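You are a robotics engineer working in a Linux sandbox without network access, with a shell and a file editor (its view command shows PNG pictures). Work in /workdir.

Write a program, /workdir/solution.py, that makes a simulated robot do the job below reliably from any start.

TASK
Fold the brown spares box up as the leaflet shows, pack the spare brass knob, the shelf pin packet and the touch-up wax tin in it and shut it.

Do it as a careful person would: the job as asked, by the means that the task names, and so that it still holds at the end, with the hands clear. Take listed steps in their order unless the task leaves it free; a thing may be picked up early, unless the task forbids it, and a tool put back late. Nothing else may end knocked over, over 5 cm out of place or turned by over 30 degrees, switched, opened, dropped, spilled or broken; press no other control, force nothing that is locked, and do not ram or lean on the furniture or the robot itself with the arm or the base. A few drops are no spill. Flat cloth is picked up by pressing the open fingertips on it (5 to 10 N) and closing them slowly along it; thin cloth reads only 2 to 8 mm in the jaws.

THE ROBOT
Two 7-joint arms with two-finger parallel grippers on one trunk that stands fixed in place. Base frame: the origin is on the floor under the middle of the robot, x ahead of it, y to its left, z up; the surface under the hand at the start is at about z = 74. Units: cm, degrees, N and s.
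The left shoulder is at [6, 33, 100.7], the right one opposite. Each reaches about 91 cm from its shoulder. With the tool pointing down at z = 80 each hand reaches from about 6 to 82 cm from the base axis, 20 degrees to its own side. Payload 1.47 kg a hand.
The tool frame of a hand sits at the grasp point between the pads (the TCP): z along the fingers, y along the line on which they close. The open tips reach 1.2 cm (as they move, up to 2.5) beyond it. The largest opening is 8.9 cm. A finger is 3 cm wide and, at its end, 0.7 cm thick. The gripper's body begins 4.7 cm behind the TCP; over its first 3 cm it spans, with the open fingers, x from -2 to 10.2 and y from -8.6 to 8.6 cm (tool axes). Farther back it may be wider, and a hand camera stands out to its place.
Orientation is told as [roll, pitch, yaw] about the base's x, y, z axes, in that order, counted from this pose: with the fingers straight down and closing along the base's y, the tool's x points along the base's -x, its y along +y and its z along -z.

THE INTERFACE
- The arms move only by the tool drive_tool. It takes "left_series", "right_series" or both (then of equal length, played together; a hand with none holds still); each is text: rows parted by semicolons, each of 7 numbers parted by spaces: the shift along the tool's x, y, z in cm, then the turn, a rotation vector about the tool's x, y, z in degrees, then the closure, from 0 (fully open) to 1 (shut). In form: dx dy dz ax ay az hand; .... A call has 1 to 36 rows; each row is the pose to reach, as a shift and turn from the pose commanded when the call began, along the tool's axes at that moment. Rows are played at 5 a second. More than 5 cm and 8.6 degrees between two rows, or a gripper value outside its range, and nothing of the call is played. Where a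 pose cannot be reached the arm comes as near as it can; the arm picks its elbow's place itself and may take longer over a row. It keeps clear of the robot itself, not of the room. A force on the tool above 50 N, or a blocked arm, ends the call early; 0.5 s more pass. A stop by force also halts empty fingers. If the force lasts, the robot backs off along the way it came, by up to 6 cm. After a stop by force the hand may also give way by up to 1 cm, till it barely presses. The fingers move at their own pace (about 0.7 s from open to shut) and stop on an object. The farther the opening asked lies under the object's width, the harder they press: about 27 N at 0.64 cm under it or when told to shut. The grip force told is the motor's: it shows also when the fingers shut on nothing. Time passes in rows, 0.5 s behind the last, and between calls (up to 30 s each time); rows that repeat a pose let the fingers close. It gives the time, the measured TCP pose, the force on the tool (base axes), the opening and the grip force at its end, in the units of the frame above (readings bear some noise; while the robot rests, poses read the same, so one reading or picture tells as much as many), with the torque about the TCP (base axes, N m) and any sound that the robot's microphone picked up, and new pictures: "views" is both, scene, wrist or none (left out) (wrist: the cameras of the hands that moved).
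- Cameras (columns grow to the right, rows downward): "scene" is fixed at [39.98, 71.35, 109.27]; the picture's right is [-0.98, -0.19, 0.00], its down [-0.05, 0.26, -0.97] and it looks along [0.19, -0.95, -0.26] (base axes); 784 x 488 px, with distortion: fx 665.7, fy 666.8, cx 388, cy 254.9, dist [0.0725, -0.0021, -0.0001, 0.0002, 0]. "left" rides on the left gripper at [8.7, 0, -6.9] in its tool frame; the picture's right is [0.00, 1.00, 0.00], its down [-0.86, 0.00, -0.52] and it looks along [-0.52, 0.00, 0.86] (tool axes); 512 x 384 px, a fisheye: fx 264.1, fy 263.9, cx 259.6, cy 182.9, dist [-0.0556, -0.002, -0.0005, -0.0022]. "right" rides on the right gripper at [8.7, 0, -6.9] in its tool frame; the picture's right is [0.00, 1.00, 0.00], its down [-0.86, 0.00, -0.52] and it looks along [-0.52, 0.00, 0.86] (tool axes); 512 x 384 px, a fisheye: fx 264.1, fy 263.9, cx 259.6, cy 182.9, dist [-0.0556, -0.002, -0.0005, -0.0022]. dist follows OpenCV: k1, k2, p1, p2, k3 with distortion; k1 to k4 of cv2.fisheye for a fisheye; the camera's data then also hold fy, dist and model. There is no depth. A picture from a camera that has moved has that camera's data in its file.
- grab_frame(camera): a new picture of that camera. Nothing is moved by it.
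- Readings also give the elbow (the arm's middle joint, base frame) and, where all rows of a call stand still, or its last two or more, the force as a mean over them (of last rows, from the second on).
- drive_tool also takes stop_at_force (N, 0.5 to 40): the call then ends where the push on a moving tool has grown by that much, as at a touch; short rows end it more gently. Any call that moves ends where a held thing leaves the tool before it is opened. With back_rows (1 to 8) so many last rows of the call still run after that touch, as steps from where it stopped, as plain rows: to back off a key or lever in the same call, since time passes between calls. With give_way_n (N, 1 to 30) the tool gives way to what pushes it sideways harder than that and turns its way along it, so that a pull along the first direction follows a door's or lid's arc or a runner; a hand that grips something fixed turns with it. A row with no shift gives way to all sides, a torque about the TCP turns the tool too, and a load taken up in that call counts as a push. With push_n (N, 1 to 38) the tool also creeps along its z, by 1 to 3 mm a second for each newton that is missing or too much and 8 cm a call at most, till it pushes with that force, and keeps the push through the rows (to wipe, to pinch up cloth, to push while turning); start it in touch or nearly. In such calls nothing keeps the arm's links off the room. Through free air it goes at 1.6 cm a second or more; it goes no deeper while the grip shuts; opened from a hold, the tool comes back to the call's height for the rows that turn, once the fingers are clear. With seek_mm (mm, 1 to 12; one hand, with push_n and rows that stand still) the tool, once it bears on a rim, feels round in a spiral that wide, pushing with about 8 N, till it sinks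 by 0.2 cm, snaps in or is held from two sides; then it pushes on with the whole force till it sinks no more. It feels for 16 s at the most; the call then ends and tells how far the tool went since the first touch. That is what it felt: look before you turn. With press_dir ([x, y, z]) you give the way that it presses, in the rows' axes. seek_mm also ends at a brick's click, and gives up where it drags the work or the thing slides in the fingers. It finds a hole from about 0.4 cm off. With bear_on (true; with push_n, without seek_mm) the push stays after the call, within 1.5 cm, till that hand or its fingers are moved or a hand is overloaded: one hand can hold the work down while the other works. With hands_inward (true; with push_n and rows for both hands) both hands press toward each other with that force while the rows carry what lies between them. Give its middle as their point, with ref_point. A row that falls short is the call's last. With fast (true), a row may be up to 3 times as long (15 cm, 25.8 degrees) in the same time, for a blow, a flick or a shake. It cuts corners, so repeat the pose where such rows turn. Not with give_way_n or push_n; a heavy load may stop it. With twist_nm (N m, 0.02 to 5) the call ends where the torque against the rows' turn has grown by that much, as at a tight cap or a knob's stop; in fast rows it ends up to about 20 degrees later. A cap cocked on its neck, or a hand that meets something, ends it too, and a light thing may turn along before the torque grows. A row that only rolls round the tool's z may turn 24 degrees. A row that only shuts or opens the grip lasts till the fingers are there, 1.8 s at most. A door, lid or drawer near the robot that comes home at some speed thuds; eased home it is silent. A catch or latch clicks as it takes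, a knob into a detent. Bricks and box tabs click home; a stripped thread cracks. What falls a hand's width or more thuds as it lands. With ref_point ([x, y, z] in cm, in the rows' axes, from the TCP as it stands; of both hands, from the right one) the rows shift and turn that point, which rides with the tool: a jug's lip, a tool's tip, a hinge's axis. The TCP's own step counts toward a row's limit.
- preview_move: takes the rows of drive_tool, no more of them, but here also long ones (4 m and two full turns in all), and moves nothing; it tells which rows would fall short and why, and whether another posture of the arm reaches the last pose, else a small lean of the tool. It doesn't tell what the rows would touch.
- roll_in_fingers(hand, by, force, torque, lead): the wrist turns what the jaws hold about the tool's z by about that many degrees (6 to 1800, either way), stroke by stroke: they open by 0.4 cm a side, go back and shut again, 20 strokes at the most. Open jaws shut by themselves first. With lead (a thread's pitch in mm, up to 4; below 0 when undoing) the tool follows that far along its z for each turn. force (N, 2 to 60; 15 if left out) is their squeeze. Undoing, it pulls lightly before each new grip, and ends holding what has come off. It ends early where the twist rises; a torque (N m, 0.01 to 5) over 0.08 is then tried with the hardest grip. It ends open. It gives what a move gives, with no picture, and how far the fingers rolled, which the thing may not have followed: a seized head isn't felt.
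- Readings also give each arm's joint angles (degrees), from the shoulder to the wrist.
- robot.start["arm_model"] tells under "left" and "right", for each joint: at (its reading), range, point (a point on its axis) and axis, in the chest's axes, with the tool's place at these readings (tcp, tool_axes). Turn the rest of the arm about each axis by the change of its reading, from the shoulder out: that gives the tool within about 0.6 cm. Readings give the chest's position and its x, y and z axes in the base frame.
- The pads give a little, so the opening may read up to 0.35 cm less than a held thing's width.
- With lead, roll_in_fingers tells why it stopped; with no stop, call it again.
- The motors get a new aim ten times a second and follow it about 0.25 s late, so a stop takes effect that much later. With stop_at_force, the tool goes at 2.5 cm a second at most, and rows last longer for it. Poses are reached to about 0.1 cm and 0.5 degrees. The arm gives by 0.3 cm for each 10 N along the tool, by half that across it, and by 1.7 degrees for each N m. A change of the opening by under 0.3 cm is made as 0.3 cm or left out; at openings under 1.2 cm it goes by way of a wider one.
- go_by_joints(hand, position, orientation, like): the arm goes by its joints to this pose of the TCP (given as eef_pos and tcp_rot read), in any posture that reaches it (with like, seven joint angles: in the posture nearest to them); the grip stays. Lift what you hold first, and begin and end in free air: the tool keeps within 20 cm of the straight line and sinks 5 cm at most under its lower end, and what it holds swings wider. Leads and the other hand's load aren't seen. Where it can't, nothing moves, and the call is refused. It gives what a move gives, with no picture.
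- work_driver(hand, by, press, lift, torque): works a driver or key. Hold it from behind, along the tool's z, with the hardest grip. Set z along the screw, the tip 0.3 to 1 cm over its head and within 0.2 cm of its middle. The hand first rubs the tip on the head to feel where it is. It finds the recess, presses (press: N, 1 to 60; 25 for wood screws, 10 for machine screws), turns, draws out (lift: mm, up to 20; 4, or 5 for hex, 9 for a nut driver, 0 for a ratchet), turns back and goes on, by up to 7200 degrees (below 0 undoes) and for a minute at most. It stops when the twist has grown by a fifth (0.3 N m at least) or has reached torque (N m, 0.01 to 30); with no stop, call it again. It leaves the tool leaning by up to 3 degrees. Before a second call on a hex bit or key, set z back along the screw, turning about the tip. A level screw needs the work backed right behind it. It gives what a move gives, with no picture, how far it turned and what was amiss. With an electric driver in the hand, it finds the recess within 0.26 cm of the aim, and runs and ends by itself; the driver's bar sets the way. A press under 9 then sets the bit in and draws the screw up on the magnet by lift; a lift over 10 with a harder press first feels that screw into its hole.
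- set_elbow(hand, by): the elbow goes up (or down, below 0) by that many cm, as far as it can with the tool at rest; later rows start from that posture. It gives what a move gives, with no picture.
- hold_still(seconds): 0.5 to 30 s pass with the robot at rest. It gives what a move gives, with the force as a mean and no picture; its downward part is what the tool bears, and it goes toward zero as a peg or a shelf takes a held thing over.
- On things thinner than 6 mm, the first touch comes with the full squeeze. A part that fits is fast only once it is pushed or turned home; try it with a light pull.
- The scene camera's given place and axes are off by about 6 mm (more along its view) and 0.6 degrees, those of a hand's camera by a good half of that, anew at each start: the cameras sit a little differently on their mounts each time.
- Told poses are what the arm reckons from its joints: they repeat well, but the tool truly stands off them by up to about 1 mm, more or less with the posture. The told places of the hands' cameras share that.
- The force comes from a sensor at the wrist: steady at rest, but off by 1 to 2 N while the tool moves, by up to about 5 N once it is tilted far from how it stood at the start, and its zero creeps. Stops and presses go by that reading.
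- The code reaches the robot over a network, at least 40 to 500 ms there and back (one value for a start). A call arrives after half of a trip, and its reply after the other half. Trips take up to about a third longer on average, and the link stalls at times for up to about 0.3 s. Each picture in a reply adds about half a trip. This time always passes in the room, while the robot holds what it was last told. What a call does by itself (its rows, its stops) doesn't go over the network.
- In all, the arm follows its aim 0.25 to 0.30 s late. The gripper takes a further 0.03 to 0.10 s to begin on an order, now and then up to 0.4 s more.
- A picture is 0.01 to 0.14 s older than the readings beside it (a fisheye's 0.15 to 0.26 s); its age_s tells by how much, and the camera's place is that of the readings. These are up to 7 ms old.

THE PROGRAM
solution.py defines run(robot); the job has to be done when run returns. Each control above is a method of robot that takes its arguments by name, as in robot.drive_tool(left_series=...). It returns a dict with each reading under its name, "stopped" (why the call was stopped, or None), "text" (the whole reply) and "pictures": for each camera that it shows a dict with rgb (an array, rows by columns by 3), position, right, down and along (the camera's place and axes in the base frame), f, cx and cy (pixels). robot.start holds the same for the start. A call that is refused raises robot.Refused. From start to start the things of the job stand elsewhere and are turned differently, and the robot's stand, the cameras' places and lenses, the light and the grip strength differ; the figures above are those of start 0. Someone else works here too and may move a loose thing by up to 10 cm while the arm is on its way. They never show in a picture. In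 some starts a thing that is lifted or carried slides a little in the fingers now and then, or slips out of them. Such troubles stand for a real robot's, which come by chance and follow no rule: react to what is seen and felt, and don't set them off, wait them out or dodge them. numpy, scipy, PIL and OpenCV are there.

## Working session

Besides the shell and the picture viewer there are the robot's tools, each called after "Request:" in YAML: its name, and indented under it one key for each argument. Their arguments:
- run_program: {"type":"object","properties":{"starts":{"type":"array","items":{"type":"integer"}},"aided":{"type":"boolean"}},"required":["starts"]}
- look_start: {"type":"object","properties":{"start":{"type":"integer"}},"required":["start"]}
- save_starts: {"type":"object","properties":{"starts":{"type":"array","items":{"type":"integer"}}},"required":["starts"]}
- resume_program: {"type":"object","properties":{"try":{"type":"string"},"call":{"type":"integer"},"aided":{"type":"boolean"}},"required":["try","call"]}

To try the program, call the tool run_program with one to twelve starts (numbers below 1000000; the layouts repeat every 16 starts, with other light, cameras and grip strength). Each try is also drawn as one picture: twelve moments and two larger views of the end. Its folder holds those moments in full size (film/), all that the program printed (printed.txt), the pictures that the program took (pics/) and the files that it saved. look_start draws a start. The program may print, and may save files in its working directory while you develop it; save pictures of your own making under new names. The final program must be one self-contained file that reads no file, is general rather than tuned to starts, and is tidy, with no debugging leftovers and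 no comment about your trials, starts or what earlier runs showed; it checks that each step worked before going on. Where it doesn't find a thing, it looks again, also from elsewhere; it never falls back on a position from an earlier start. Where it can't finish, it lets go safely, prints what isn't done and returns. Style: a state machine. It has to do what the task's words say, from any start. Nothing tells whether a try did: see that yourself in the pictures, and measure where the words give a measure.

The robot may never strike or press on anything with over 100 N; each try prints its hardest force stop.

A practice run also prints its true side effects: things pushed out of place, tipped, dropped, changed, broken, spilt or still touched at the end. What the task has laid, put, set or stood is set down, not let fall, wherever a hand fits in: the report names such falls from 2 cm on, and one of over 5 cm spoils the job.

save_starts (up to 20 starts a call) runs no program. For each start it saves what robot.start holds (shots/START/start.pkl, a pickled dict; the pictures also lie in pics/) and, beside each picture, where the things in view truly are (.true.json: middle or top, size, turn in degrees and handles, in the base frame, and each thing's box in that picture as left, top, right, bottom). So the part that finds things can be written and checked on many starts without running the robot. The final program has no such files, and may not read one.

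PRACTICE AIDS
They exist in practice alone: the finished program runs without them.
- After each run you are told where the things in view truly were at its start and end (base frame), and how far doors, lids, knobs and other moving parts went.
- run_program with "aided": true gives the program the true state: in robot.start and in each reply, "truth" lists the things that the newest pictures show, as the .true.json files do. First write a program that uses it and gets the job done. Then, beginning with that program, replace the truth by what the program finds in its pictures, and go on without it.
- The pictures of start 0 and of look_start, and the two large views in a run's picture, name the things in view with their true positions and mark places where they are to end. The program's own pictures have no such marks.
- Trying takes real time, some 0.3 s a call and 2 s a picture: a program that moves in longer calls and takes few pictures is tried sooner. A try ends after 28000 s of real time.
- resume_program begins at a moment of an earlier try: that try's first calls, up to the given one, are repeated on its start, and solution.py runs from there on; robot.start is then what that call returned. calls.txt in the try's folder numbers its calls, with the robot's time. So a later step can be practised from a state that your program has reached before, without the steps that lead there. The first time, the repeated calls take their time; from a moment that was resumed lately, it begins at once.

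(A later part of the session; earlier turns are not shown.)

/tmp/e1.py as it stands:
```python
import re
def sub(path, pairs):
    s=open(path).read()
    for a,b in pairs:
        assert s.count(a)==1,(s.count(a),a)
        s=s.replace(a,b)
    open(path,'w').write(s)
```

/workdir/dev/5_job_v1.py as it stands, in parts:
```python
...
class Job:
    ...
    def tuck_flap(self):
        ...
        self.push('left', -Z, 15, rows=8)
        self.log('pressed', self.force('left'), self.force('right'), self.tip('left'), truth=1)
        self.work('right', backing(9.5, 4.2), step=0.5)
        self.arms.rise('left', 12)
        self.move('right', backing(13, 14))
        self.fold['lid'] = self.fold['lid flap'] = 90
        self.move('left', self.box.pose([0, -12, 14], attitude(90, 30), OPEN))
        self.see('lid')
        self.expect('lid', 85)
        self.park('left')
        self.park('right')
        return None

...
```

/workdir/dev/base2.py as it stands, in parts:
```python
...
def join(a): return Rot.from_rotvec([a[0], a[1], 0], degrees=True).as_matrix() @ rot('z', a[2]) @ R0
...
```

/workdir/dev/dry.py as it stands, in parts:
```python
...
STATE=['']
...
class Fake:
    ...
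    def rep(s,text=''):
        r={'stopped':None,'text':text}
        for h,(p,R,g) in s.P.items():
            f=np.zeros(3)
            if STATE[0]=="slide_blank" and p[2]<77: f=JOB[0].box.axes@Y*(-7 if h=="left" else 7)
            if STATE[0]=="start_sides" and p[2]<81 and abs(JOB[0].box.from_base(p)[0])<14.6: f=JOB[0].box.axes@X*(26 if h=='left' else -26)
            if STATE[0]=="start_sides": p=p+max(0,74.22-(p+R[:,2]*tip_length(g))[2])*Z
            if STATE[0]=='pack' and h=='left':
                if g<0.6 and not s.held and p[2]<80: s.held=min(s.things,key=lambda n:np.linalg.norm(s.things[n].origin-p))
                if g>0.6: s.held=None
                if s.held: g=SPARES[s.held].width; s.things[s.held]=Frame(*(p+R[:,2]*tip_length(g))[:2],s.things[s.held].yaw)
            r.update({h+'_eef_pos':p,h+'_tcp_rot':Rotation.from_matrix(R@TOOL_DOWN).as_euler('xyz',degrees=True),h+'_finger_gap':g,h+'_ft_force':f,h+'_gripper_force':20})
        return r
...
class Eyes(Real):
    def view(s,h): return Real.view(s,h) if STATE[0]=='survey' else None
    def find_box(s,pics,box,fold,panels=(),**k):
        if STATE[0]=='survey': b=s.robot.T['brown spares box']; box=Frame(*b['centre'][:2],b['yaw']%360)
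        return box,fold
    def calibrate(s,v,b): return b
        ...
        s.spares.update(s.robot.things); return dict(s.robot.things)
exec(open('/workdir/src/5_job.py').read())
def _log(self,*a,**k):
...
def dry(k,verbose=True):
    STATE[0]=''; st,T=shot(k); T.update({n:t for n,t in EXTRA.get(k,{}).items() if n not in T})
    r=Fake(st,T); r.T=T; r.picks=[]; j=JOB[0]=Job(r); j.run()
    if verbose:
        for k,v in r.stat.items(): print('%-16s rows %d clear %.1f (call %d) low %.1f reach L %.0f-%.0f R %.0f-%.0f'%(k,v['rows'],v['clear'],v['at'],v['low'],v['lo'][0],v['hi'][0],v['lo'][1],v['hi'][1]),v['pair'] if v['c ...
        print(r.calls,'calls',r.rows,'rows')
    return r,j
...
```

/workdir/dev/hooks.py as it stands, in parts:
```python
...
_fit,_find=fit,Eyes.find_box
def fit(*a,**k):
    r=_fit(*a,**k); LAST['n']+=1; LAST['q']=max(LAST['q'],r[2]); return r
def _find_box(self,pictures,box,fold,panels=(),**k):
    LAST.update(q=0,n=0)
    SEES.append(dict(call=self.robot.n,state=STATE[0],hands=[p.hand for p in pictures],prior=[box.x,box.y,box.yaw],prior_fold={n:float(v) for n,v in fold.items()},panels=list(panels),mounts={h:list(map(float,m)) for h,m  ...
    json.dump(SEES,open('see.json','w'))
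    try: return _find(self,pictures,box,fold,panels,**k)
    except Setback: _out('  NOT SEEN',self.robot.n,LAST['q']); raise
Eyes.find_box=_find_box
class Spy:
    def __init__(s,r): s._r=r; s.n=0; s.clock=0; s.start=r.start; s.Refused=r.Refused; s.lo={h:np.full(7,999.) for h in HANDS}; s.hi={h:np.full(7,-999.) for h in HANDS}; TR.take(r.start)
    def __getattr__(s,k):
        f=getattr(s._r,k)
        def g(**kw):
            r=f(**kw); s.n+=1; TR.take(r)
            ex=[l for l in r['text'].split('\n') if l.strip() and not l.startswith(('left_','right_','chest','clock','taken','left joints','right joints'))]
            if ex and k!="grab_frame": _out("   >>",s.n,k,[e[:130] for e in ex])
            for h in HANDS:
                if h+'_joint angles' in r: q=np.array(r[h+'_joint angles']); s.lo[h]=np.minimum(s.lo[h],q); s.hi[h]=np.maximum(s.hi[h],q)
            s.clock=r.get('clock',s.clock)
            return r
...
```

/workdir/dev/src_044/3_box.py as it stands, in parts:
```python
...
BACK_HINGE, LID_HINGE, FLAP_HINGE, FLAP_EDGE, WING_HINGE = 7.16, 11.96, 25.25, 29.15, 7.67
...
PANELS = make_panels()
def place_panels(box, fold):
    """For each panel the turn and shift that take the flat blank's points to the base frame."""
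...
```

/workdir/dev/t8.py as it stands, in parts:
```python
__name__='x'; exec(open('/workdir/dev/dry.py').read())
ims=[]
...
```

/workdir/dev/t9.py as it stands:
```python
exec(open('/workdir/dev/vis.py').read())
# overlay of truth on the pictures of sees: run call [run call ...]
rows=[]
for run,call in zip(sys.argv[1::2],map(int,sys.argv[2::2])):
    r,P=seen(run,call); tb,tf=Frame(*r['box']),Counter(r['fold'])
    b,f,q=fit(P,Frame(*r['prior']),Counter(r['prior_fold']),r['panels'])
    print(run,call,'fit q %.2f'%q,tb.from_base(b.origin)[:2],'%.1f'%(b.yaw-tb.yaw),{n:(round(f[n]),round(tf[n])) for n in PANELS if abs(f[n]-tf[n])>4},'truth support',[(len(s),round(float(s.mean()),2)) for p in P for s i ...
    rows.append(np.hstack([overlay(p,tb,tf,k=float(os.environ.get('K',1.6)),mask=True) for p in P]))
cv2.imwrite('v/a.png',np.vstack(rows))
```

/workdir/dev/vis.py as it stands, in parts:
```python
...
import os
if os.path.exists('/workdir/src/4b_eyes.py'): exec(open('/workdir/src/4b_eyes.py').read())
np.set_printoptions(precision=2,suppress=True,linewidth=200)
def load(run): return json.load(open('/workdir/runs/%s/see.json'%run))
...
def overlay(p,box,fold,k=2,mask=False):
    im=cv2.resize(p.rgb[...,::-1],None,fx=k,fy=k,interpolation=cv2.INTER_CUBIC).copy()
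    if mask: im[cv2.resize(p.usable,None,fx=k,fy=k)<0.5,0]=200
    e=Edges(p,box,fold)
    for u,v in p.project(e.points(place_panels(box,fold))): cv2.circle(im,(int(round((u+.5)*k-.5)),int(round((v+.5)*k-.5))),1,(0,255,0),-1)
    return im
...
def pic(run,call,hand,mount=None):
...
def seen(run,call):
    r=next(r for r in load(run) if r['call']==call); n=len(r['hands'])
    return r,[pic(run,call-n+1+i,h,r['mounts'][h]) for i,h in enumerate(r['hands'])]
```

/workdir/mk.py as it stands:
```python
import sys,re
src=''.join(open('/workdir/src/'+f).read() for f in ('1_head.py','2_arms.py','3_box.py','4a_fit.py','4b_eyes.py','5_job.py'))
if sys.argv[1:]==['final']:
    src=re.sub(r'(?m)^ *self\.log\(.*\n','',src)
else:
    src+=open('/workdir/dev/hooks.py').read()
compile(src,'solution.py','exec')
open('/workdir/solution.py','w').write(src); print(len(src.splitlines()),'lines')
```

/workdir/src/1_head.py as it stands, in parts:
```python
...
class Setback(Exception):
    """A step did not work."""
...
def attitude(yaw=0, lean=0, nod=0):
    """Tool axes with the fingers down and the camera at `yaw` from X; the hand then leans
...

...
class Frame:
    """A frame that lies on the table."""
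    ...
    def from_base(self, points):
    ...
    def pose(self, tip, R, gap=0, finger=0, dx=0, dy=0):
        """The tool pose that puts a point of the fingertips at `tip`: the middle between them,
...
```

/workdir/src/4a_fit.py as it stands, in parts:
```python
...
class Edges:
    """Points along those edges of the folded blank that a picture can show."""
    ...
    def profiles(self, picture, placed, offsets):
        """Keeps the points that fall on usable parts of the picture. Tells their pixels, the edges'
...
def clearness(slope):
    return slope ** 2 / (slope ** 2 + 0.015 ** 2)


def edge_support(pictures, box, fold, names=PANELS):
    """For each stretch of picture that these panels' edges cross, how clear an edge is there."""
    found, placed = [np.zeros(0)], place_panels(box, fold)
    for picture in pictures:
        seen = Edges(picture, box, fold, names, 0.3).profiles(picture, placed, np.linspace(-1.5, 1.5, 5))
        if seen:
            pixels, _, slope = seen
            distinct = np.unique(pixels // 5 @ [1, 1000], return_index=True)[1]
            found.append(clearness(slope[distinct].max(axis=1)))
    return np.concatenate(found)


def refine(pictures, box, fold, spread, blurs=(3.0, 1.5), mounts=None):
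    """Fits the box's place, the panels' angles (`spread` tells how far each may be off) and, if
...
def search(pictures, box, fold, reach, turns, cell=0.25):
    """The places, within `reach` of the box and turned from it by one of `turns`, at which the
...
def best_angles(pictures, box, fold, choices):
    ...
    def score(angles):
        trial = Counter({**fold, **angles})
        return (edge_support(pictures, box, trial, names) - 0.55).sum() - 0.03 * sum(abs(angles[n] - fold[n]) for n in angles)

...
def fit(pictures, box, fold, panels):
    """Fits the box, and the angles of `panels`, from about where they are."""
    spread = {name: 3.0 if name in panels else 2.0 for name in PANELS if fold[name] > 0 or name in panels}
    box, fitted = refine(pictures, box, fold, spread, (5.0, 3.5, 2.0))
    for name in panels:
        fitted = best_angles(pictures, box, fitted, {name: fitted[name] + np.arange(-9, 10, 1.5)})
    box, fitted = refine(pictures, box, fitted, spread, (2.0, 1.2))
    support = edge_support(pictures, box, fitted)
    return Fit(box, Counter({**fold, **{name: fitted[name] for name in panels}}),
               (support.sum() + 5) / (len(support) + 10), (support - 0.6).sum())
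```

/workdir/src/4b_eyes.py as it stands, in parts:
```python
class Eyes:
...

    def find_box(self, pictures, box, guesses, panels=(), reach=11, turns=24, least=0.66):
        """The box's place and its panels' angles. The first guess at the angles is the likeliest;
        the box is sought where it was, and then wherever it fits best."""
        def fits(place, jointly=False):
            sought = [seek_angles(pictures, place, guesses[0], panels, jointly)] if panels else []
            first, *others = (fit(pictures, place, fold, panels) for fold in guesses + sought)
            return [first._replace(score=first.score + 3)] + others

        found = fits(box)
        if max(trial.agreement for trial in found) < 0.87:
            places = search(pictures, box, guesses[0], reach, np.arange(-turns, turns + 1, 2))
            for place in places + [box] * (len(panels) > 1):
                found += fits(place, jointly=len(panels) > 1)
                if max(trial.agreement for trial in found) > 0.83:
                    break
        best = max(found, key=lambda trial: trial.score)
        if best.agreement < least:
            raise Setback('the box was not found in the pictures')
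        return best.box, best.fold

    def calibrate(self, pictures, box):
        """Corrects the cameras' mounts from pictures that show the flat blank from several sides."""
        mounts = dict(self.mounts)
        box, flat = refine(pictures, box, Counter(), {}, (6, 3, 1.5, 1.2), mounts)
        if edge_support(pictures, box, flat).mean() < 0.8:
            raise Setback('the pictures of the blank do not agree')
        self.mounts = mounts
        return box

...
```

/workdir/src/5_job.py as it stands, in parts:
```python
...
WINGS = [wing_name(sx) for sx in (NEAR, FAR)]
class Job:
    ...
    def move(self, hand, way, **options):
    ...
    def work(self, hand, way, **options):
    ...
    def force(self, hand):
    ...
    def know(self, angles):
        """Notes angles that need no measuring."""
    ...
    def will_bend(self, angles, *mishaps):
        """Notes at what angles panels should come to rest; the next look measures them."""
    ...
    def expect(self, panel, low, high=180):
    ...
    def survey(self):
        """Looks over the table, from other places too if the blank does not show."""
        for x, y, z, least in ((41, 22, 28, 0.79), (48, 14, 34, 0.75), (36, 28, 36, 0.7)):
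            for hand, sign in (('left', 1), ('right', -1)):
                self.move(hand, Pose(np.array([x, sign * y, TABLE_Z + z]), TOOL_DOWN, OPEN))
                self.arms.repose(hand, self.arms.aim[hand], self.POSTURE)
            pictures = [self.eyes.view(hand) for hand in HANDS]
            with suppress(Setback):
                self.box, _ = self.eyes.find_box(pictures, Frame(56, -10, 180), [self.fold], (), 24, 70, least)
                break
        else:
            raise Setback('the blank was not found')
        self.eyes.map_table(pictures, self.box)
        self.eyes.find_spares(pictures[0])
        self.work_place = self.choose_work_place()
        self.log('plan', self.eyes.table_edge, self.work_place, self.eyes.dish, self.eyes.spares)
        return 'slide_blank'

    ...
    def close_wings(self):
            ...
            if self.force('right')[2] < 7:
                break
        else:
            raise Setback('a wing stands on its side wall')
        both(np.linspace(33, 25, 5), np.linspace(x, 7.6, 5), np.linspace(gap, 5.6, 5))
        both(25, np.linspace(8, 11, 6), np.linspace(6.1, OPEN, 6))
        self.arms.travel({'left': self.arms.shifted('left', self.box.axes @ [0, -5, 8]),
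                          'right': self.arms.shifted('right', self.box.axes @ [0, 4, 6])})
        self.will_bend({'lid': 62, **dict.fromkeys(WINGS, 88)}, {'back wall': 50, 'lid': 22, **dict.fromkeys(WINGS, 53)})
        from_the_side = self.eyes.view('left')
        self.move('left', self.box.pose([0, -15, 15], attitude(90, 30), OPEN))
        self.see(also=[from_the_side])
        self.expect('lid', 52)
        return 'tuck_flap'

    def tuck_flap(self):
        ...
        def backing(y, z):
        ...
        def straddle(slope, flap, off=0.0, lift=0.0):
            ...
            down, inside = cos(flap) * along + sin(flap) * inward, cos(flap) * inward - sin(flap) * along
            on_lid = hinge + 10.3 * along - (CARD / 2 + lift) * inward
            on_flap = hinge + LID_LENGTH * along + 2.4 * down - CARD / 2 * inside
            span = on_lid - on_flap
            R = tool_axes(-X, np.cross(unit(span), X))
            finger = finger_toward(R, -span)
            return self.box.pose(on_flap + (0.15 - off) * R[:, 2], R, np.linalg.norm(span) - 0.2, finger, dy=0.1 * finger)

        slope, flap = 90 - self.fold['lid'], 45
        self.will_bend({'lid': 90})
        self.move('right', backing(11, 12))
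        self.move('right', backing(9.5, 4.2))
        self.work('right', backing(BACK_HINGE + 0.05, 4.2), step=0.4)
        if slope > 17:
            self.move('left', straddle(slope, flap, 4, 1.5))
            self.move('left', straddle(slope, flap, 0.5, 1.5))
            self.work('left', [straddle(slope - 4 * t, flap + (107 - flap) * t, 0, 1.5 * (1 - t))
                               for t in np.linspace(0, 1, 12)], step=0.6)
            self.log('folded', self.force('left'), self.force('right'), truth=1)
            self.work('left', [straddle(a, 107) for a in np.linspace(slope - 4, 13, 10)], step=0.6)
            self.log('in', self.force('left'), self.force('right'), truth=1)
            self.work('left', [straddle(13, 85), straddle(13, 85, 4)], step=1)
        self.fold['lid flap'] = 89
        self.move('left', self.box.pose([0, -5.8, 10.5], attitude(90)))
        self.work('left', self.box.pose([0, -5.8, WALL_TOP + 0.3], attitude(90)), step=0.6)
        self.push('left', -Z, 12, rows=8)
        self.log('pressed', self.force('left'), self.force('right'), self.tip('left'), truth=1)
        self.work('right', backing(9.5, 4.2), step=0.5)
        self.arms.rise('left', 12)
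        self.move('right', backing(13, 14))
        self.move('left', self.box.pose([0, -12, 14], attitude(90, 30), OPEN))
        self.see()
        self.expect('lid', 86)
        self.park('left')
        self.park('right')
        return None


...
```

```bash
cd /workdir && cat > /tmp/e3.py <<'EOF'
exec(open('/tmp/e1.py').read())
s=open('src/5_job.py').read()
a=s.index("        slope, flap = 90 - self.fold['lid'], 45"); b=s.index("        self.move('left', self.box.pose([0, -5.8, 10.5], attitude(90)))")
s=s[:a]+'''        def bend_in(first, last):
            bending = np.linspace((slope, first, 0, 1.5), (max(13, slope - 4), last, 0, 0), 12)
            self.work('left', [straddle(*station) for station in bending], step=0.6)
            self.log('folded', self.force('left'), self.force('right'), truth=1)
            self.work('left', [straddle(a, last) for a in np.linspace(bending[-1, 0], 13, 10)], step=0.6)
            self.log('in', self.force('left'), self.force('right'), truth=1)
            return self.force('left')[2] < 8

        slope = 90 - self.fold['lid']
        self.will_bend({'lid': 90, 'lid flap': 88}, {'lid flap': 15}, {'lid': 90 - slope, 'lid flap': 48})
        self.move('right', backing(11, 12))
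        self.move('right', backing(9.5, 4.2))
        self.work('right', backing(BACK_HINGE + 0.05, 4.2), step=0.4)
        if slope > 9:
            self.move('left', straddle(slope, 45, 4, 1.5))
            self.move('left', straddle(slope, 45, 0.5, 1.5))
            if not (bend_in(45, 118) or bend_in(118, 135)):
                raise Setback('the flap stands on the front wall')
            self.work('left', [straddle(13, 85), straddle(13, 85, 4)], step=1)
'''+s[b:]
open('src/5_job.py','w').write(s)
sub('src/5_job.py',[
("""        self.will_bend({'lid': 62, **dict.fromkeys(WINGS, 88)}, {'back wall': 50, 'lid': 22, **dict.fromkeys(WINGS, 53)})
""","""        self.know(dict.fromkeys(WINGS, 88))
        self.will_bend({'lid': 62}, {'back wall': 50, 'lid': 22, **dict.fromkeys(WINGS, 53)})
"""),
("""        self.expect('lid', 86)
""","""        self.expect('lid', 85)
        self.expect('lid flap', 60)
"""),
])
sub('dev/hooks.py',[
("def _find_box(self,pictures,box,fold,panels=(),**k):\n    LAST.update(q=0,n=0)","def _find_box(self,pictures,box,guesses,panels=(),*k):\n    LAST.update(q=0,n=0); fold=guesses[0]"),
("panels=list(panels),","panels=list(panels),guesses=[{n:float(v) for n,v in g.items()} for g in guesses],calls=[p.call for p in pictures],"),
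("_find(self,pictures,box,fold,panels,**k)","_find(self,pictures,box,guesses,panels,*k)"),
("Eyes.find_box=_find_box\n","Eyes.find_box=_find_box\n_view=Eyes.view\ndef _v(self,hand):\n    p=_view(self,hand); p.call=self.robot.n; return p\nEyes.view=_v\n"),
])
sub('dev/vis.py',[("pic(run,call-n+1+i,h,r['mounts'][h])","pic(run,r['calls'][i] if 'calls' in r else call-n+1+i,h,r['mounts'][h])")])
sub('dev/dry.py',[("def find_box(s,pics,box,fold,panels=(),**k):","def find_box(s,pics,box,guesses,panels=(),*k):"),("return box,fold","return box,guesses[0]"),
("            r.update({h+'_eef_pos'","            if STATE[0]=='seat_tabs' and h=='left': g=max(g,0.96)\n            r.update({h+'_eef_pos'")])
sub('dev/t9.py',[("b,f,q=fit(","b,f,q,_=fit(")])
EOF
python /tmp/e3.py; python dev/dry.py 0; cat > dev/t13.py <<'EOF'
# replays the lid looks with flap and wings measured
exec(open('/workdir/dev/vis.py').read())
import multiprocessing as mp
cv2.setNumThreads(1)
W=['near wing','far wing']
def one(a):
    run,call=a; r,P=seen(run,call); tb,tf=Frame(*r['box']),Counter(r['fold']); t=time.process_time()
    pf=Counter({n:v if n in r['panels'] or abs(v-tf[n])<5 else tf[n] for n,v in r['prior_fold'].items()}); pf.update({}) 
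    pf=Counter({**pf,**dict.fromkeys(W,88)})
    if r['state']=='tuck_flap':
        pf['lid flap']=88; G=[pf]+[Counter({**pf,**m}) for m in ({'lid flap':15},{'lid':62,'lid flap':48})]; pan=['lid','lid flap']+W
    else:
        pf['lid']=62; G=[pf,Counter({**pf,'back wall':50,'lid':22,**dict.fromkeys(W,53)})]; pan=['lid']+W
    b,f=Eyes(None).find_box(P,Frame(*r['prior']),G,pan)
    return run,r['state'],np.array([*tb.from_base(b.origin)[:2],b.yaw-tb.yaw]),[(round(f[n]),round(tf[n])) for n in pan],round(time.process_time()-t,1)
J=[(os.path.basename(run),r['call']) for run in sorted(glob.glob('/workdir/runs/%s_*'%sys.argv[1])) for r in load(os.path.basename(run)) if r['state'] in('close_wings','tuck_flap') and 'lid' in r['panels']]
with mp.Pool(2) as p:
    for r in p.map(one,J): print(*r)
EOF
python dev/t13.py 044
```

```text
The box is folded, packed and shut.
survey           rows 4 clear 19.8 (call 1) low 29.4 reach L 39-40 R 39-41 
slide_blank      rows 69 clear 19.7 (call 3) low 5.9 reach L 40-52 R 33-41 
calibrate        rows 87 clear 9.0 (call 19) low 15.2 reach L 37-62 R 39-51 
start_sides      rows 47 clear 14.2 (call 30) low 3.6 reach L 37-42 R 48-56 
fold_sides       rows 166 clear 3.3 (call 45) low 4.8 reach L 39-58 R 39-45 (12, 12, [8.0, 2.0, 12.0], [8.0, 10.0, 12.0])
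fold_front_ears  rows 99 clear 5.9 (call 60) low 4.8 reach L 35-57 R 39-39 
fold_back_ears   rows 145 clear 7.3 (call 80) low 4.6 reach L 42-46 R 26-53 
raise_front      rows 156 clear 5.4 (call 107) low 4.7 reach L 40-47 R 39-44 
roll_front       rows 108 clear 4.3 (call 124) low 5.6 reach L 41-58 R 39-44 (9, 8, [-0.0, -2.0, 21.0], [-0.0, 11.0, 20.0])
seat_tabs        rows 16 clear 6.3 (call 129) low 7.0 reach L 54-56 R 39-39 
lock_front       rows 71 clear 6.7 (call 138) low 9.2 reach L 50-55 R 39-44 
raise_back       rows 125 clear 2.4 (call 159) low 4.8 reach L 51-51 R 34-51 (12, 2, [-0.0, 3.0, 14.0], [-2.0, 8.0, 17.0])
crease_wings     rows 164 clear 6.6 (call 165) low 6.0 reach L 51-51 R 24-60 
crease_flap      rows 87 clear 1.4 (call 176) low 6.0 reach L 42-51 R 34-48 (14, 6, [-0.0, 2.0, 17.0], [3.0, 8.0, 20.0])
pack             rows 247 clear 11.6 (call 203) low 6.0 reach L 42-63 R 48-48 
close_wings      rows 130 clear 7.2 (call 223) low 4.0 reach L 35-48 R 48-60 
tuck_flap        rows 112 clear 4.5 (call 242) low 5.3 reach L 41-56 R 39-50 (12, 7, [0.0, 3.0, 15.0], [2.0, 14.0, 13.0])
249 calls 1833 rows
0 edge 43.0 work (52 -15 181) hiL:pack=63 ['knob h300 n0 r0.8', 'packet h-107 n0 r2.0', 'tin h340 n0 r0.6']
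044_start20 close_wings [ 0.08  0.2  -0.49] [(59, 62), (79, 87), (89, 89)] 12.7
044_start20 tuck_flap [ 0.05 -0.01 -0.49] [(90, 90), (15, 17), (36, 88), (62, 88)] 4.6
044_start22 close_wings [ 0.04 -0.1  -0.23] [(62, 62), (79, 89), (90, 89)] 3.4
044_start22 tuck_flap [-0.05 -0.07 -0.27] [(91, 91), (70, 87), (62, 88), (61, 88)] 4.9
044_start23 close_wings [-0.03  0.17  0.13] [(60, 62), (81, 88), (89, 89)] 12.0
044_start23 tuck_flap [-0.02  0.15  0.2 ] [(88, 91), (71, 87), (61, 88), (62, 88)] 4.7
044_start25 close_wings [ 0.13  0.   -0.25] [(63, 63), (28, 89), (84, 89)] 12.2
044_start25 tuck_flap [ 0.09 -0.04 -0.6 ] [(89, 91), (79, 87), (61, 88), (64, 88)] 4.6
044_start26 close_wings [-0.01  0.1  -0.07] [(60, 63), (79, 88), (88, 90)] 11.9
044_start26 tuck_flap [-0.09 -0.12  0.15] [(90, 91), (20, 87), (88, 88), (97, 88)] 4.7
044_start27 close_wings [-0.1  -0.08 -0.22] [(63, 63), (17, 88), (86, 89)] 3.3
044_start27 tuck_flap [-0.07 -0.11 -0.06] [(90, 90), (78, 89), (35, 88), (60, 88)] 4.7
044_start28 close_wings [ 0.15  0.08 -0.54] [(60, 62), (79, 90), (89, 89)] 12.4
044_start28 tuck_flap [ 0.07 -0.08 -0.25] [(89, 92), (80, 87), (83, 88), (88, 88)] 4.5
044_start30 close_wings [-0.05  0.17 -0.1 ] [(60, 63), (88, 90), (84, 89)] 12.2
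044_start30 tuck_flap [0.05 0.04 0.04] [(89, 91), (78, 87), (81, 88), (80, 88)] 4.4
```

```bash
cd /workdir && cat > dev/t14.py <<'EOF'
exec(open('/workdir/dev/vis.py').read())
rows=[]
for run in sorted(glob.glob('/workdir/runs/044_*')):
    run=os.path.basename(run); R=[r for r in load(run) if r['state']=='tuck_flap']
    if not R: continue
    r,P=seen(run,R[-1]['call']); tb,tf=Frame(*r['box']),Counter(r['fold'])
    F=[fit(P,Frame(*r['prior']),Counter({**tf,'lid':90,'lid flap':a}),['lid']) for a in (88,15)]
    print(run,[(round(f.agreement,2),round(f.score),round(f.fold['lid'])) for f in F])
    if run[-2:] in('20','26'): rows.append(np.hstack([overlay(P[0],F[k].box,F[k].fold,k=1.4) for k in (0,1)]))
cv2.imwrite('v/a.png',np.vstack(rows))
EOF
python dev/t14.py
```

```text
044_start20 [(np.float64(0.75), 64, 88), (np.float64(0.9), 115, 89)]
044_start22 [(np.float64(0.97), 132, 90), (np.float64(0.93), 143, 91)]
044_start23 [(np.float64(0.96), 141, 89), (np.float64(0.84), 108, 88)]
044_start25 [(np.float64(0.96), 151, 89), (np.float64(0.9), 131, 88)]
044_start26 [(np.float64(0.93), 149, 89), (np.float64(0.84), 114, 89)]
044_start27 [(np.float64(0.98), 170, 90), (np.float64(0.93), 155, 90)]
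044_start28 [(np.float64(0.96), 149, 90), (np.float64(0.9), 132, 92)]
044_start30 [(np.float64(0.97), 151, 90), (np.float64(0.9), 130, 89)]
```

View /workdir/v/a.png

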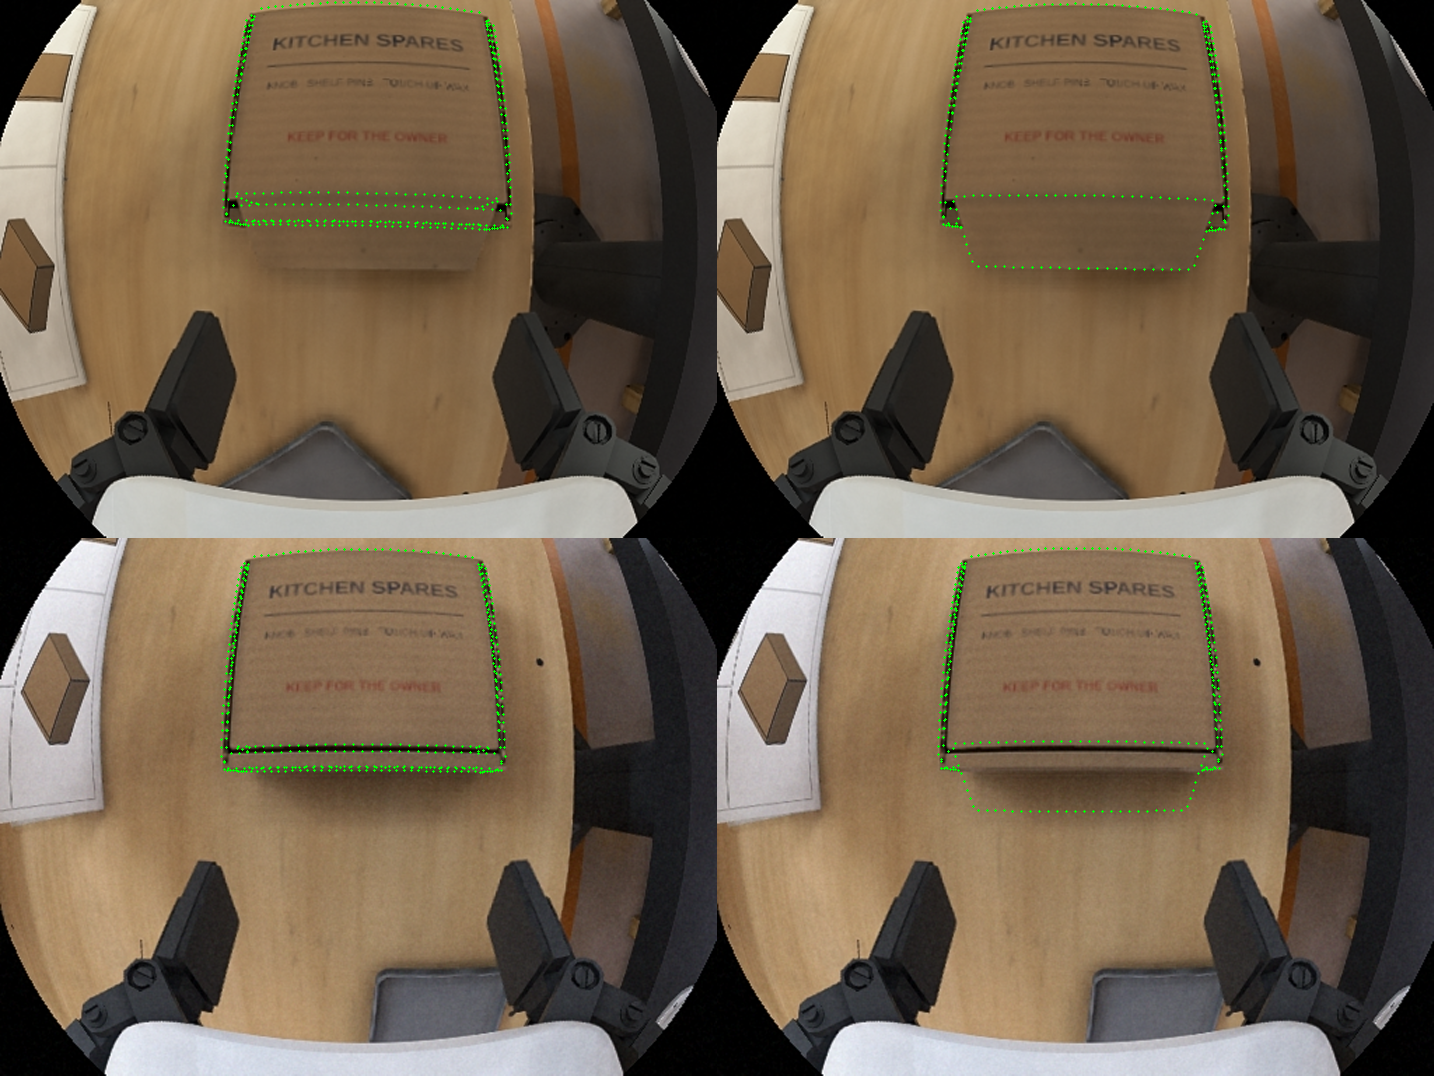

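```bash
cd /workdir && cat > dev/t15.py <<'EOF'
exec(open('/workdir/dev/vis.py').read())
import multiprocessing as mp
cv2.setNumThreads(1)
def supp(pictures, box, fold, mode, names=PANELS):
    found, placed = [np.zeros(0)], place_panels(box, fold)
    for picture in pictures:
        seen = Edges(picture, box, fold, names, 0.3).profiles(picture, placed, np.array([-1.5,-.75,0,.75,1.5,-4,4,-6,6]))
        if seen:
            pixels, _, slope = seen
            d = np.unique(pixels // 5 @ [1, 1000], return_index=True)[1]; s=slope[d]
            top=s[:,:5].max(axis=1); bg=s[:,5:].min(axis=1)
            found.append(clearness(top) if mode==0 else clearness(top-bg) if mode==1 else clearness(1.3*np.maximum(0,top-1.5*bg)))
    return np.concatenate(found)
def one(a):
    run,call=a; r,P=seen(run,call); tb,tf=Frame(*r['box']),Counter(r['fold'])
    b,f=refine(P,tb,tf,{n:2 for n in PANELS if tf[n]>3},(2,1.2))
    rng=np.random.default_rng(call); w=Frame(b.x+rng.choice([-1,1])*1.5,b.y+rng.choice([-1,1])*1.5,b.yaw+3)
    out=[[supp(P,b,f,m).mean(),supp(P,w,f,m).mean()] for m in range(3)]
    if r['state']=='tuck_flap': print(run,[(round(supp(P,b,Counter({**f,'lid flap':a}),m).mean(),2),round((supp(P,b,Counter({**f,'lid flap':a}),m)-.55).sum())) for m in range(3) for a in (88,17)])
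    return r['state'],out
J=[(os.path.basename(run),r['call']) for run in sorted(glob.glob('/workdir/runs/044_*')) for i,r in enumerate(load(os.path.basename(run))) if r['box'] and i<36]
with mp.Pool(2) as p: R=p.map(one,J)
for st in dict.fromkeys(r[0] for r in R):
    A=np.array([r[1] for r in R if r[0]==st]); print('%-16s'%st,len(A),' | '.join('%.2f %.2f wrong %.2f %.2f'%(A[:,m,0].min(),A[:,m,0].mean(),A[:,m,1].mean(),A[:,m,1].max()) for m in range(3)))
EOF
python dev/t15.py | sed 's/np.float64//g'
```

```text
044_start23 [((0.97), 171), ((0.93), 160), ((0.96), 167), ((0.9), 148), ((0.97), 170), ((0.9), 148)]
044_start25 [((0.97), 172), ((0.9), 129), ((0.95), 166), ((0.86), 113), ((0.96), 168), ((0.86), 113)]
044_start28 [((0.97), 173), ((0.91), 155), ((0.96), 168), ((0.87), 140), ((0.97), 171), ((0.88), 141)]
044_start20 [((0.76), 86), ((0.92), 133), ((0.69), 59), ((0.87), 115), ((0.69), 58), ((0.86), 114)]
044_start22 [((0.99), 158), ((0.93), 156), ((0.98), 156), ((0.91), 145), ((0.98), 157), ((0.91), 145)]
044_start26 [((0.94), 176), ((0.92), 178), ((0.91), 162), ((0.87), 158), ((0.9), 162), ((0.87), 156)]
044_start27 [((0.99), 197), ((0.95), 186), ((0.99), 196), ((0.93), 177), ((0.99), 198), ((0.93), 178)]
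044_start30 [((0.98), 175), ((0.92), 146), ((0.96), 170), ((0.89), 135), ((0.97), 172), ((0.89), 136)]
survey           12 0.86 0.90 wrong 0.51 0.59 | 0.83 0.87 wrong 0.41 0.51 | 0.86 0.90 wrong 0.42 0.52
slide_blank      32 0.73 0.84 wrong 0.28 0.39 | 0.66 0.80 wrong 0.19 0.27 | 0.69 0.83 wrong 0.20 0.28
start_sides      22 0.85 0.91 wrong 0.33 0.45 | 0.80 0.89 wrong 0.24 0.37 | 0.83 0.91 wrong 0.24 0.37
fold_sides       69 0.83 0.88 wrong 0.32 0.54 | 0.77 0.84 wrong 0.22 0.36 | 0.78 0.85 wrong 0.21 0.33
fold_front_ears  18 0.91 0.94 wrong 0.49 0.59 | 0.84 0.90 wrong 0.32 0.41 | 0.83 0.90 wrong 0.29 0.37
fold_back_ears   27 0.92 0.94 wrong 0.49 0.60 | 0.86 0.90 wrong 0.33 0.42 | 0.85 0.90 wrong 0.30 0.40
raise_front      18 0.84 0.92 wrong 0.47 0.56 | 0.74 0.88 wrong 0.32 0.40 | 0.71 0.87 wrong 0.30 0.38
roll_front       18 0.85 0.92 wrong 0.56 0.66 | 0.74 0.88 wrong 0.40 0.49 | 0.70 0.87 wrong 0.37 0.46
lock_front       10 0.91 0.92 wrong 0.53 0.62 | 0.85 0.88 wrong 0.37 0.46 | 0.84 0.88 wrong 0.34 0.43
seat_tabs        11 0.93 0.94 wrong 0.46 0.54 | 0.90 0.91 wrong 0.32 0.40 | 0.89 0.91 wrong 0.29 0.37
raise_back       16 0.90 0.94 wrong 0.46 0.55 | 0.84 0.88 wrong 0.30 0.36 | 0.83 0.87 wrong 0.28 0.34
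crease_wings     16 0.93 0.95 wrong 0.50 0.63 | 0.85 0.89 wrong 0.34 0.45 | 0.82 0.87 wrong 0.33 0.42
crease_flap      8 0.93 0.95 wrong 0.54 0.66 | 0.86 0.89 wrong 0.39 0.47 | 0.84 0.87 wrong 0.37 0.43
pack             27 0.93 0.96 wrong 0.57 0.66 | 0.85 0.91 wrong 0.42 0.49 | 0.82 0.90 wrong 0.39 0.47
close_wings      16 0.86 0.93 wrong 0.51 0.72 | 0.80 0.88 wrong 0.36 0.53 | 0.80 0.88 wrong 0.33 0.49
tuck_flap        8 0.91 0.96 wrong 0.48 0.54 | 0.86 0.95 wrong 0.34 0.44 | 0.86 0.95 wrong 0.32 0.43
```

```bash
cd /workdir && cat > /tmp/e4.py <<'EOF'
exec(open('/tmp/e1.py').read())
sub('src/4a_fit.py',[
('''    """For each stretch of picture that these panels' edges cross, how clear an edge is there."""
    found, placed = [np.zeros(0)], place_panels(box, fold)
''','''    """For each stretch of picture that these panels' edges cross, how clear an edge is there.
    The slope beside the edge is taken off, so that soft shadows do not count."""
    found, placed = [np.zeros(0)], place_panels(box, fold)
    offsets = np.array([-1.5, -0.75, 0, 0.75, 1.5, -6, -4, 4, 6])
'''),
("profiles(picture, placed, np.linspace(-1.5, 1.5, 5))","profiles(picture, placed, offsets)"),
("clearness(slope[distinct].max(axis=1))","clearness(slope[distinct, :5].max(axis=1) - slope[distinct, 5:].min(axis=1))"),
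("trial, names) - 0.55)","trial, names) - 0.5)"),
("(support - 0.6).sum()","(support - 0.55).sum()"),
("return slope ** 2 / (slope ** 2 + 0.015 ** 2)","return 1 - 1 / (1 + (np.maximum(slope, 0) / 0.015) ** 2)"),
])
sub('src/4b_eyes.py',[("least=0.66","least=0.58"),("< 0.87","< 0.8"),("> 0.83","> 0.77"),("flat).mean() < 0.8","flat).mean() < 0.68")])
sub('src/5_job.py',[("((41, 22, 28, 0.79), (48, 14, 34, 0.75), (36, 28, 36, 0.7))","((41, 22, 28, 0.73), (48, 14, 34, 0.69), (36, 28, 36, 0.64))"),
("""        self.will_bend({'lid': 90, 'lid flap': 88}, {'lid flap': 15}, {'lid': 90 - slope, 'lid flap': 48})
""","""        self.know({'lid flap': 88})
        self.will_bend({'lid': 90}, {'lid flap': 15}, {'lid': 90 - slope, 'lid flap': 48})
"""),
])
EOF
python /tmp/e4.py; cat > dev/t16.py <<'EOF'
# survey replays
exec(open('/workdir/dev/vis.py').read())
import multiprocessing as mp
cv2.setNumThreads(1)
def one(run):
    r,P=seen(run,load(run)[0]['call']); tb=Frame(*r['box']); t=time.process_time()
    L=search(P,Frame(56,-10,180),Counter(),24,np.arange(-70,71,2)); F=[fit(P,b,Counter(),()) for b in [Frame(56,-10,180)]+L]
    return run,[('%.2f'%f.agreement,round(f.score),'%.1f'%np.linalg.norm(f.box.origin-tb.origin)) for f in F],round(time.process_time()-t)
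with mp.Pool(2) as p:
    for r in p.map(one,[os.path.basename(r) for r in sorted(glob.glob('/workdir/runs/%s_*'%sys.argv[1]))]): print(*r)
EOF
python dev/t16.py 044; timeout 560 python dev/t12.py 044
```

```text
044_start16 [('0.41', -45, '7.6'), ('0.92', 123, '0.6'), ('0.53', -6, '19.5'), ('0.50', -13, '19.8')] 2
044_start17 [('0.21', -89, '18.9'), ('0.84', 106, '0.2'), ('0.45', -39, '22.3'), ('0.47', -32, '3.9')] 3
044_start18 [('0.29', -94, '8.2'), ('0.85', 108, '0.3'), ('0.44', -37, '25.6'), ('0.43', -42, '23.5')] 2
044_start20 [('0.25', -99, '5.1'), ('0.88', 114, '0.3'), ('0.42', -42, '17.9'), ('0.42', -44, '18.8')] 3
044_start22 [('0.40', -52, '10.5'), ('0.87', 104, '0.1'), ('0.46', -26, '19.1'), ('0.58', 9, '10.4')] 3
044_start23 [('0.38', -57, '9.7'), ('0.89', 111, '0.1'), ('0.46', -30, '16.0'), ('0.47', -27, '16.0')] 3
044_start25 [('0.49', -20, '9.4'), ('0.84', 93, '0.4'), ('0.49', -18, '7.5'), ('0.47', -25, '8.6')] 3
044_start26 [('0.27', -97, '8.8'), ('0.89', 142, '0.2'), ('0.58', 13, '4.5'), ('0.57', 8, '5.8')] 2
044_start27 [('0.27', -90, '9.0'), ('0.82', 104, '0.3'), ('0.46', -35, '15.1'), ('0.55', 2, '10.9')] 3
044_start28 [('0.28', -89, '8.3'), ('0.86', 123, '0.3'), ('0.55', 1, '6.1'), ('0.57', 7, '4.8')] 3
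044_start29 [('0.23', -103, '7.3'), ('0.82', 104, '0.2'), ('0.47', -31, '10.4'), ('0.43', -45, '5.7')] 3
044_start30 [('0.31', -84, '10.9'), ('0.87', 121, '0.2'), ('0.44', -33, '17.4'), ('0.53', -9, '4.3')] 2
slide_blank 25 mean [ 0.1   0.03 -0.24] max [0.36 0.35 0.92]  0.4s
start_sides 22 mean [ 0.03 -0.06 -0.04] max [0.13 0.21 0.63] NS -5..9 FS -4..4 0.7s
fold_sides 55 mean [ 0.04 -0.08 -0.13] max [0.16 0.24 0.67] NS -15..26 FS -2..1 1.6s
fold_front_ears 18 mean [ 0.03 -0.06 -0.07] max [0.18 0.14 0.47] NFE -2..1 FFE -1..2 0.9s
fold_back_ears 18 mean [ 0.01 -0.11  0.05] max [0.19 0.26 0.5 ] NBE -2..0 FBE -2..0 0.9s
raise_front 9 mean [-0.03 -0.04 -0.14] max [0.22 0.23 0.48] FW -6..0 WT 1..11 1.3s
roll_front 9 mean [ 0.01 -0.05  0.02] max [0.17 0.17 0.35] FW -6..3 WT -1..12 1.7s
raise_back 8 mean [ 0.02 -0.    0.07] max [0.1  0.11 0.42] BW 0..2 L -2..0 1.5s
crease_wings 16 mean [0.02 0.02 0.  ] max [0.14 0.14 0.36] FWg -6..2 NW -6..8 0.9s
crease_flap 8 mean [ 0.03 -0.01 -0.1 ] max [0.13 0.08 0.53] LF -1..1 0.9s
close_wings 11 mean [ 0.05 -0.01 -0.16] max [0.18 0.22 0.51] BW 0..2 L -3..1 1.7s
tuck_flap 3 mean [-0.03 -0.06 -0.17] max [0.08 0.14 0.42] L -2..0 1.4s
('044_start16', 9, 'slide_blank', array([ 0.27, -0.23, -0.92]), {})
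('044_start16', 22, 'slide_blank', array([ 0.2 , -0.28, -0.81]), {})
('044_start16', 66, 'fold_sides', array([ 0.16, -0.01, -0.05]), {'NS': -15, 'FS': 0})
('044_start16', 157, 'raise_front', array([ 0.02, -0.13, -0.23]), {'FW': -5, 'WT': 11})
('044_start18', 67, 'fold_sides', array([ 0.04, -0.11, -0.2 ]), {'NS': 15, 'FS': 1})
('044_start18', 76, 'fold_sides', array([ 0.07, -0.1 , -0.23]), {'NS': 20})
('044_start18', 102, 'fold_sides', array([ 0.06, -0.13, -0.12]), {'NS': 15})
('044_start18', 128, 'fold_sides', array([ 0.02, -0.1 , -0.27]), {'NS': 18})
('044_start18', 154, 'fold_sides', array([ 0.02, -0.14, -0.05]), {'NS': 14})
('044_start18', 180, 'fold_sides', array([ 0.06, -0.07, -0.33]), {'NS': 24})
('044_start20', 21, 'slide_blank', array([ 0.14,  0.31, -0.39]), {})
('044_start23', 9, 'slide_blank', array([0.36, 0.08, 0.04]), {})
('044_start23', 182, 'raise_front', array([ 0.01,  0.06, -0.15]), {'FW': -6, 'WT': 10})
('044_start23', 197, 'roll_front', array([-0.13,  0.07,  0.35]), {'FW': -4, 'WT': 10})
('044_start25', 64, 'fold_sides', array([0.15, 0.01, 0.01]), {'NS': -10, 'FS': 1})
('044_start25', 155, 'raise_front', array([-0.22, -0.23, -0.15]), {'FW': -3, 'WT': 10})
('044_start26', 171, 'roll_front', array([-0.06, -0.13,  0.01]), {'FW': -5, 'WT': 11})
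('044_start27', 21, 'slide_blank', array([ 0.07,  0.35, -0.69]), {})
('044_start27', 65, 'fold_sides', array([ 0.04, -0.02, -0.13]), {'NS': -10, 'FS': 0})
('044_start27', 91, 'fold_sides', array([-0.04, -0.05,  0.19]), {'NS': -11, 'FS': 0})
('044_start27', 197, 'roll_front', array([-0.03, -0.17, -0.03]), {'FW': -5, 'WT': 10})
('044_start28', 21, 'slide_blank', array([-0.08, -0.2 , -0.82]), {})
('044_start29', 22, 'slide_blank', array([0.32, 0.09, 0.64]), {})
('044_start29', 153, 'fold_sides', array([ 0.04, -0.12, -0.47]), {'NS': 26})
('044_start30', 201, 'roll_front', array([-0.1 , -0.  ,  0.22]), {'FW': -6, 'WT': 12})
```

```bash
cd /workdir && python dev/dry.py 0 1 2 3 4 5 8 13 15 | grep -v '^The box' && python mk.py && rm -rf dev/src_045 && cp -r src dev/src_045
```

```text
0 edge 43.0 work (52 -15 181) hiL:pack=63 ['knob h300 n0 r0.8', 'packet h-107 n0 r2.0', 'tin h340 n0 r0.6']
1 edge 28.5 work (47 -17 182) loR:fold_back_ears=21 loR:crease_wings=21 ['knob h310 n0 r1.4', 'packet h-141 n0 r1.9', 'tin h300 n0 r0.9']
2 edge 38.5 work (50 -6 185)  ['knob h290 n0 r0.9', 'packet h-67 n0 r1.9', 'tin h340 n0 r0.4']
3 edge 43.0 work (52 -6 184)  ['knob h320 n0 r1.2', 'packet h39 n0 r2.0', 'tin h300 n0 r0.9']
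4 edge 38.5 work (50 -15 182) hiR:slide_blank=63 ['knob h310 n0 r1.3', 'packet h318 n0 r2.0', 'tin h220 n0 r0.5']
5 edge 33.0 work (51 -6 184)  ['knob h290 n0 r0.7', 'packet h24 n0 r2.0', 'tin h20 n0 r0.5']
8 edge 29.0 work (48 -17 182) loR:crease_wings=22 ['knob h350 n0 r0.8', 'packet h301 n0 r1.9', 'tin h340 n0 r0.4']
13 edge 28.5 work (47 -6 188) loR:crease_wings=21 ['knob h310 n0 r1.8', 'packet h-89 n0 r2.0', 'tin h310 n0 r12.3']
15 edge 43.0 work (52 -9 183)  ['knob h300 n0 r1.8', 'packet h-43 n0 r2.0', 'tin h40 n0 r0.9']
1675 lines
```

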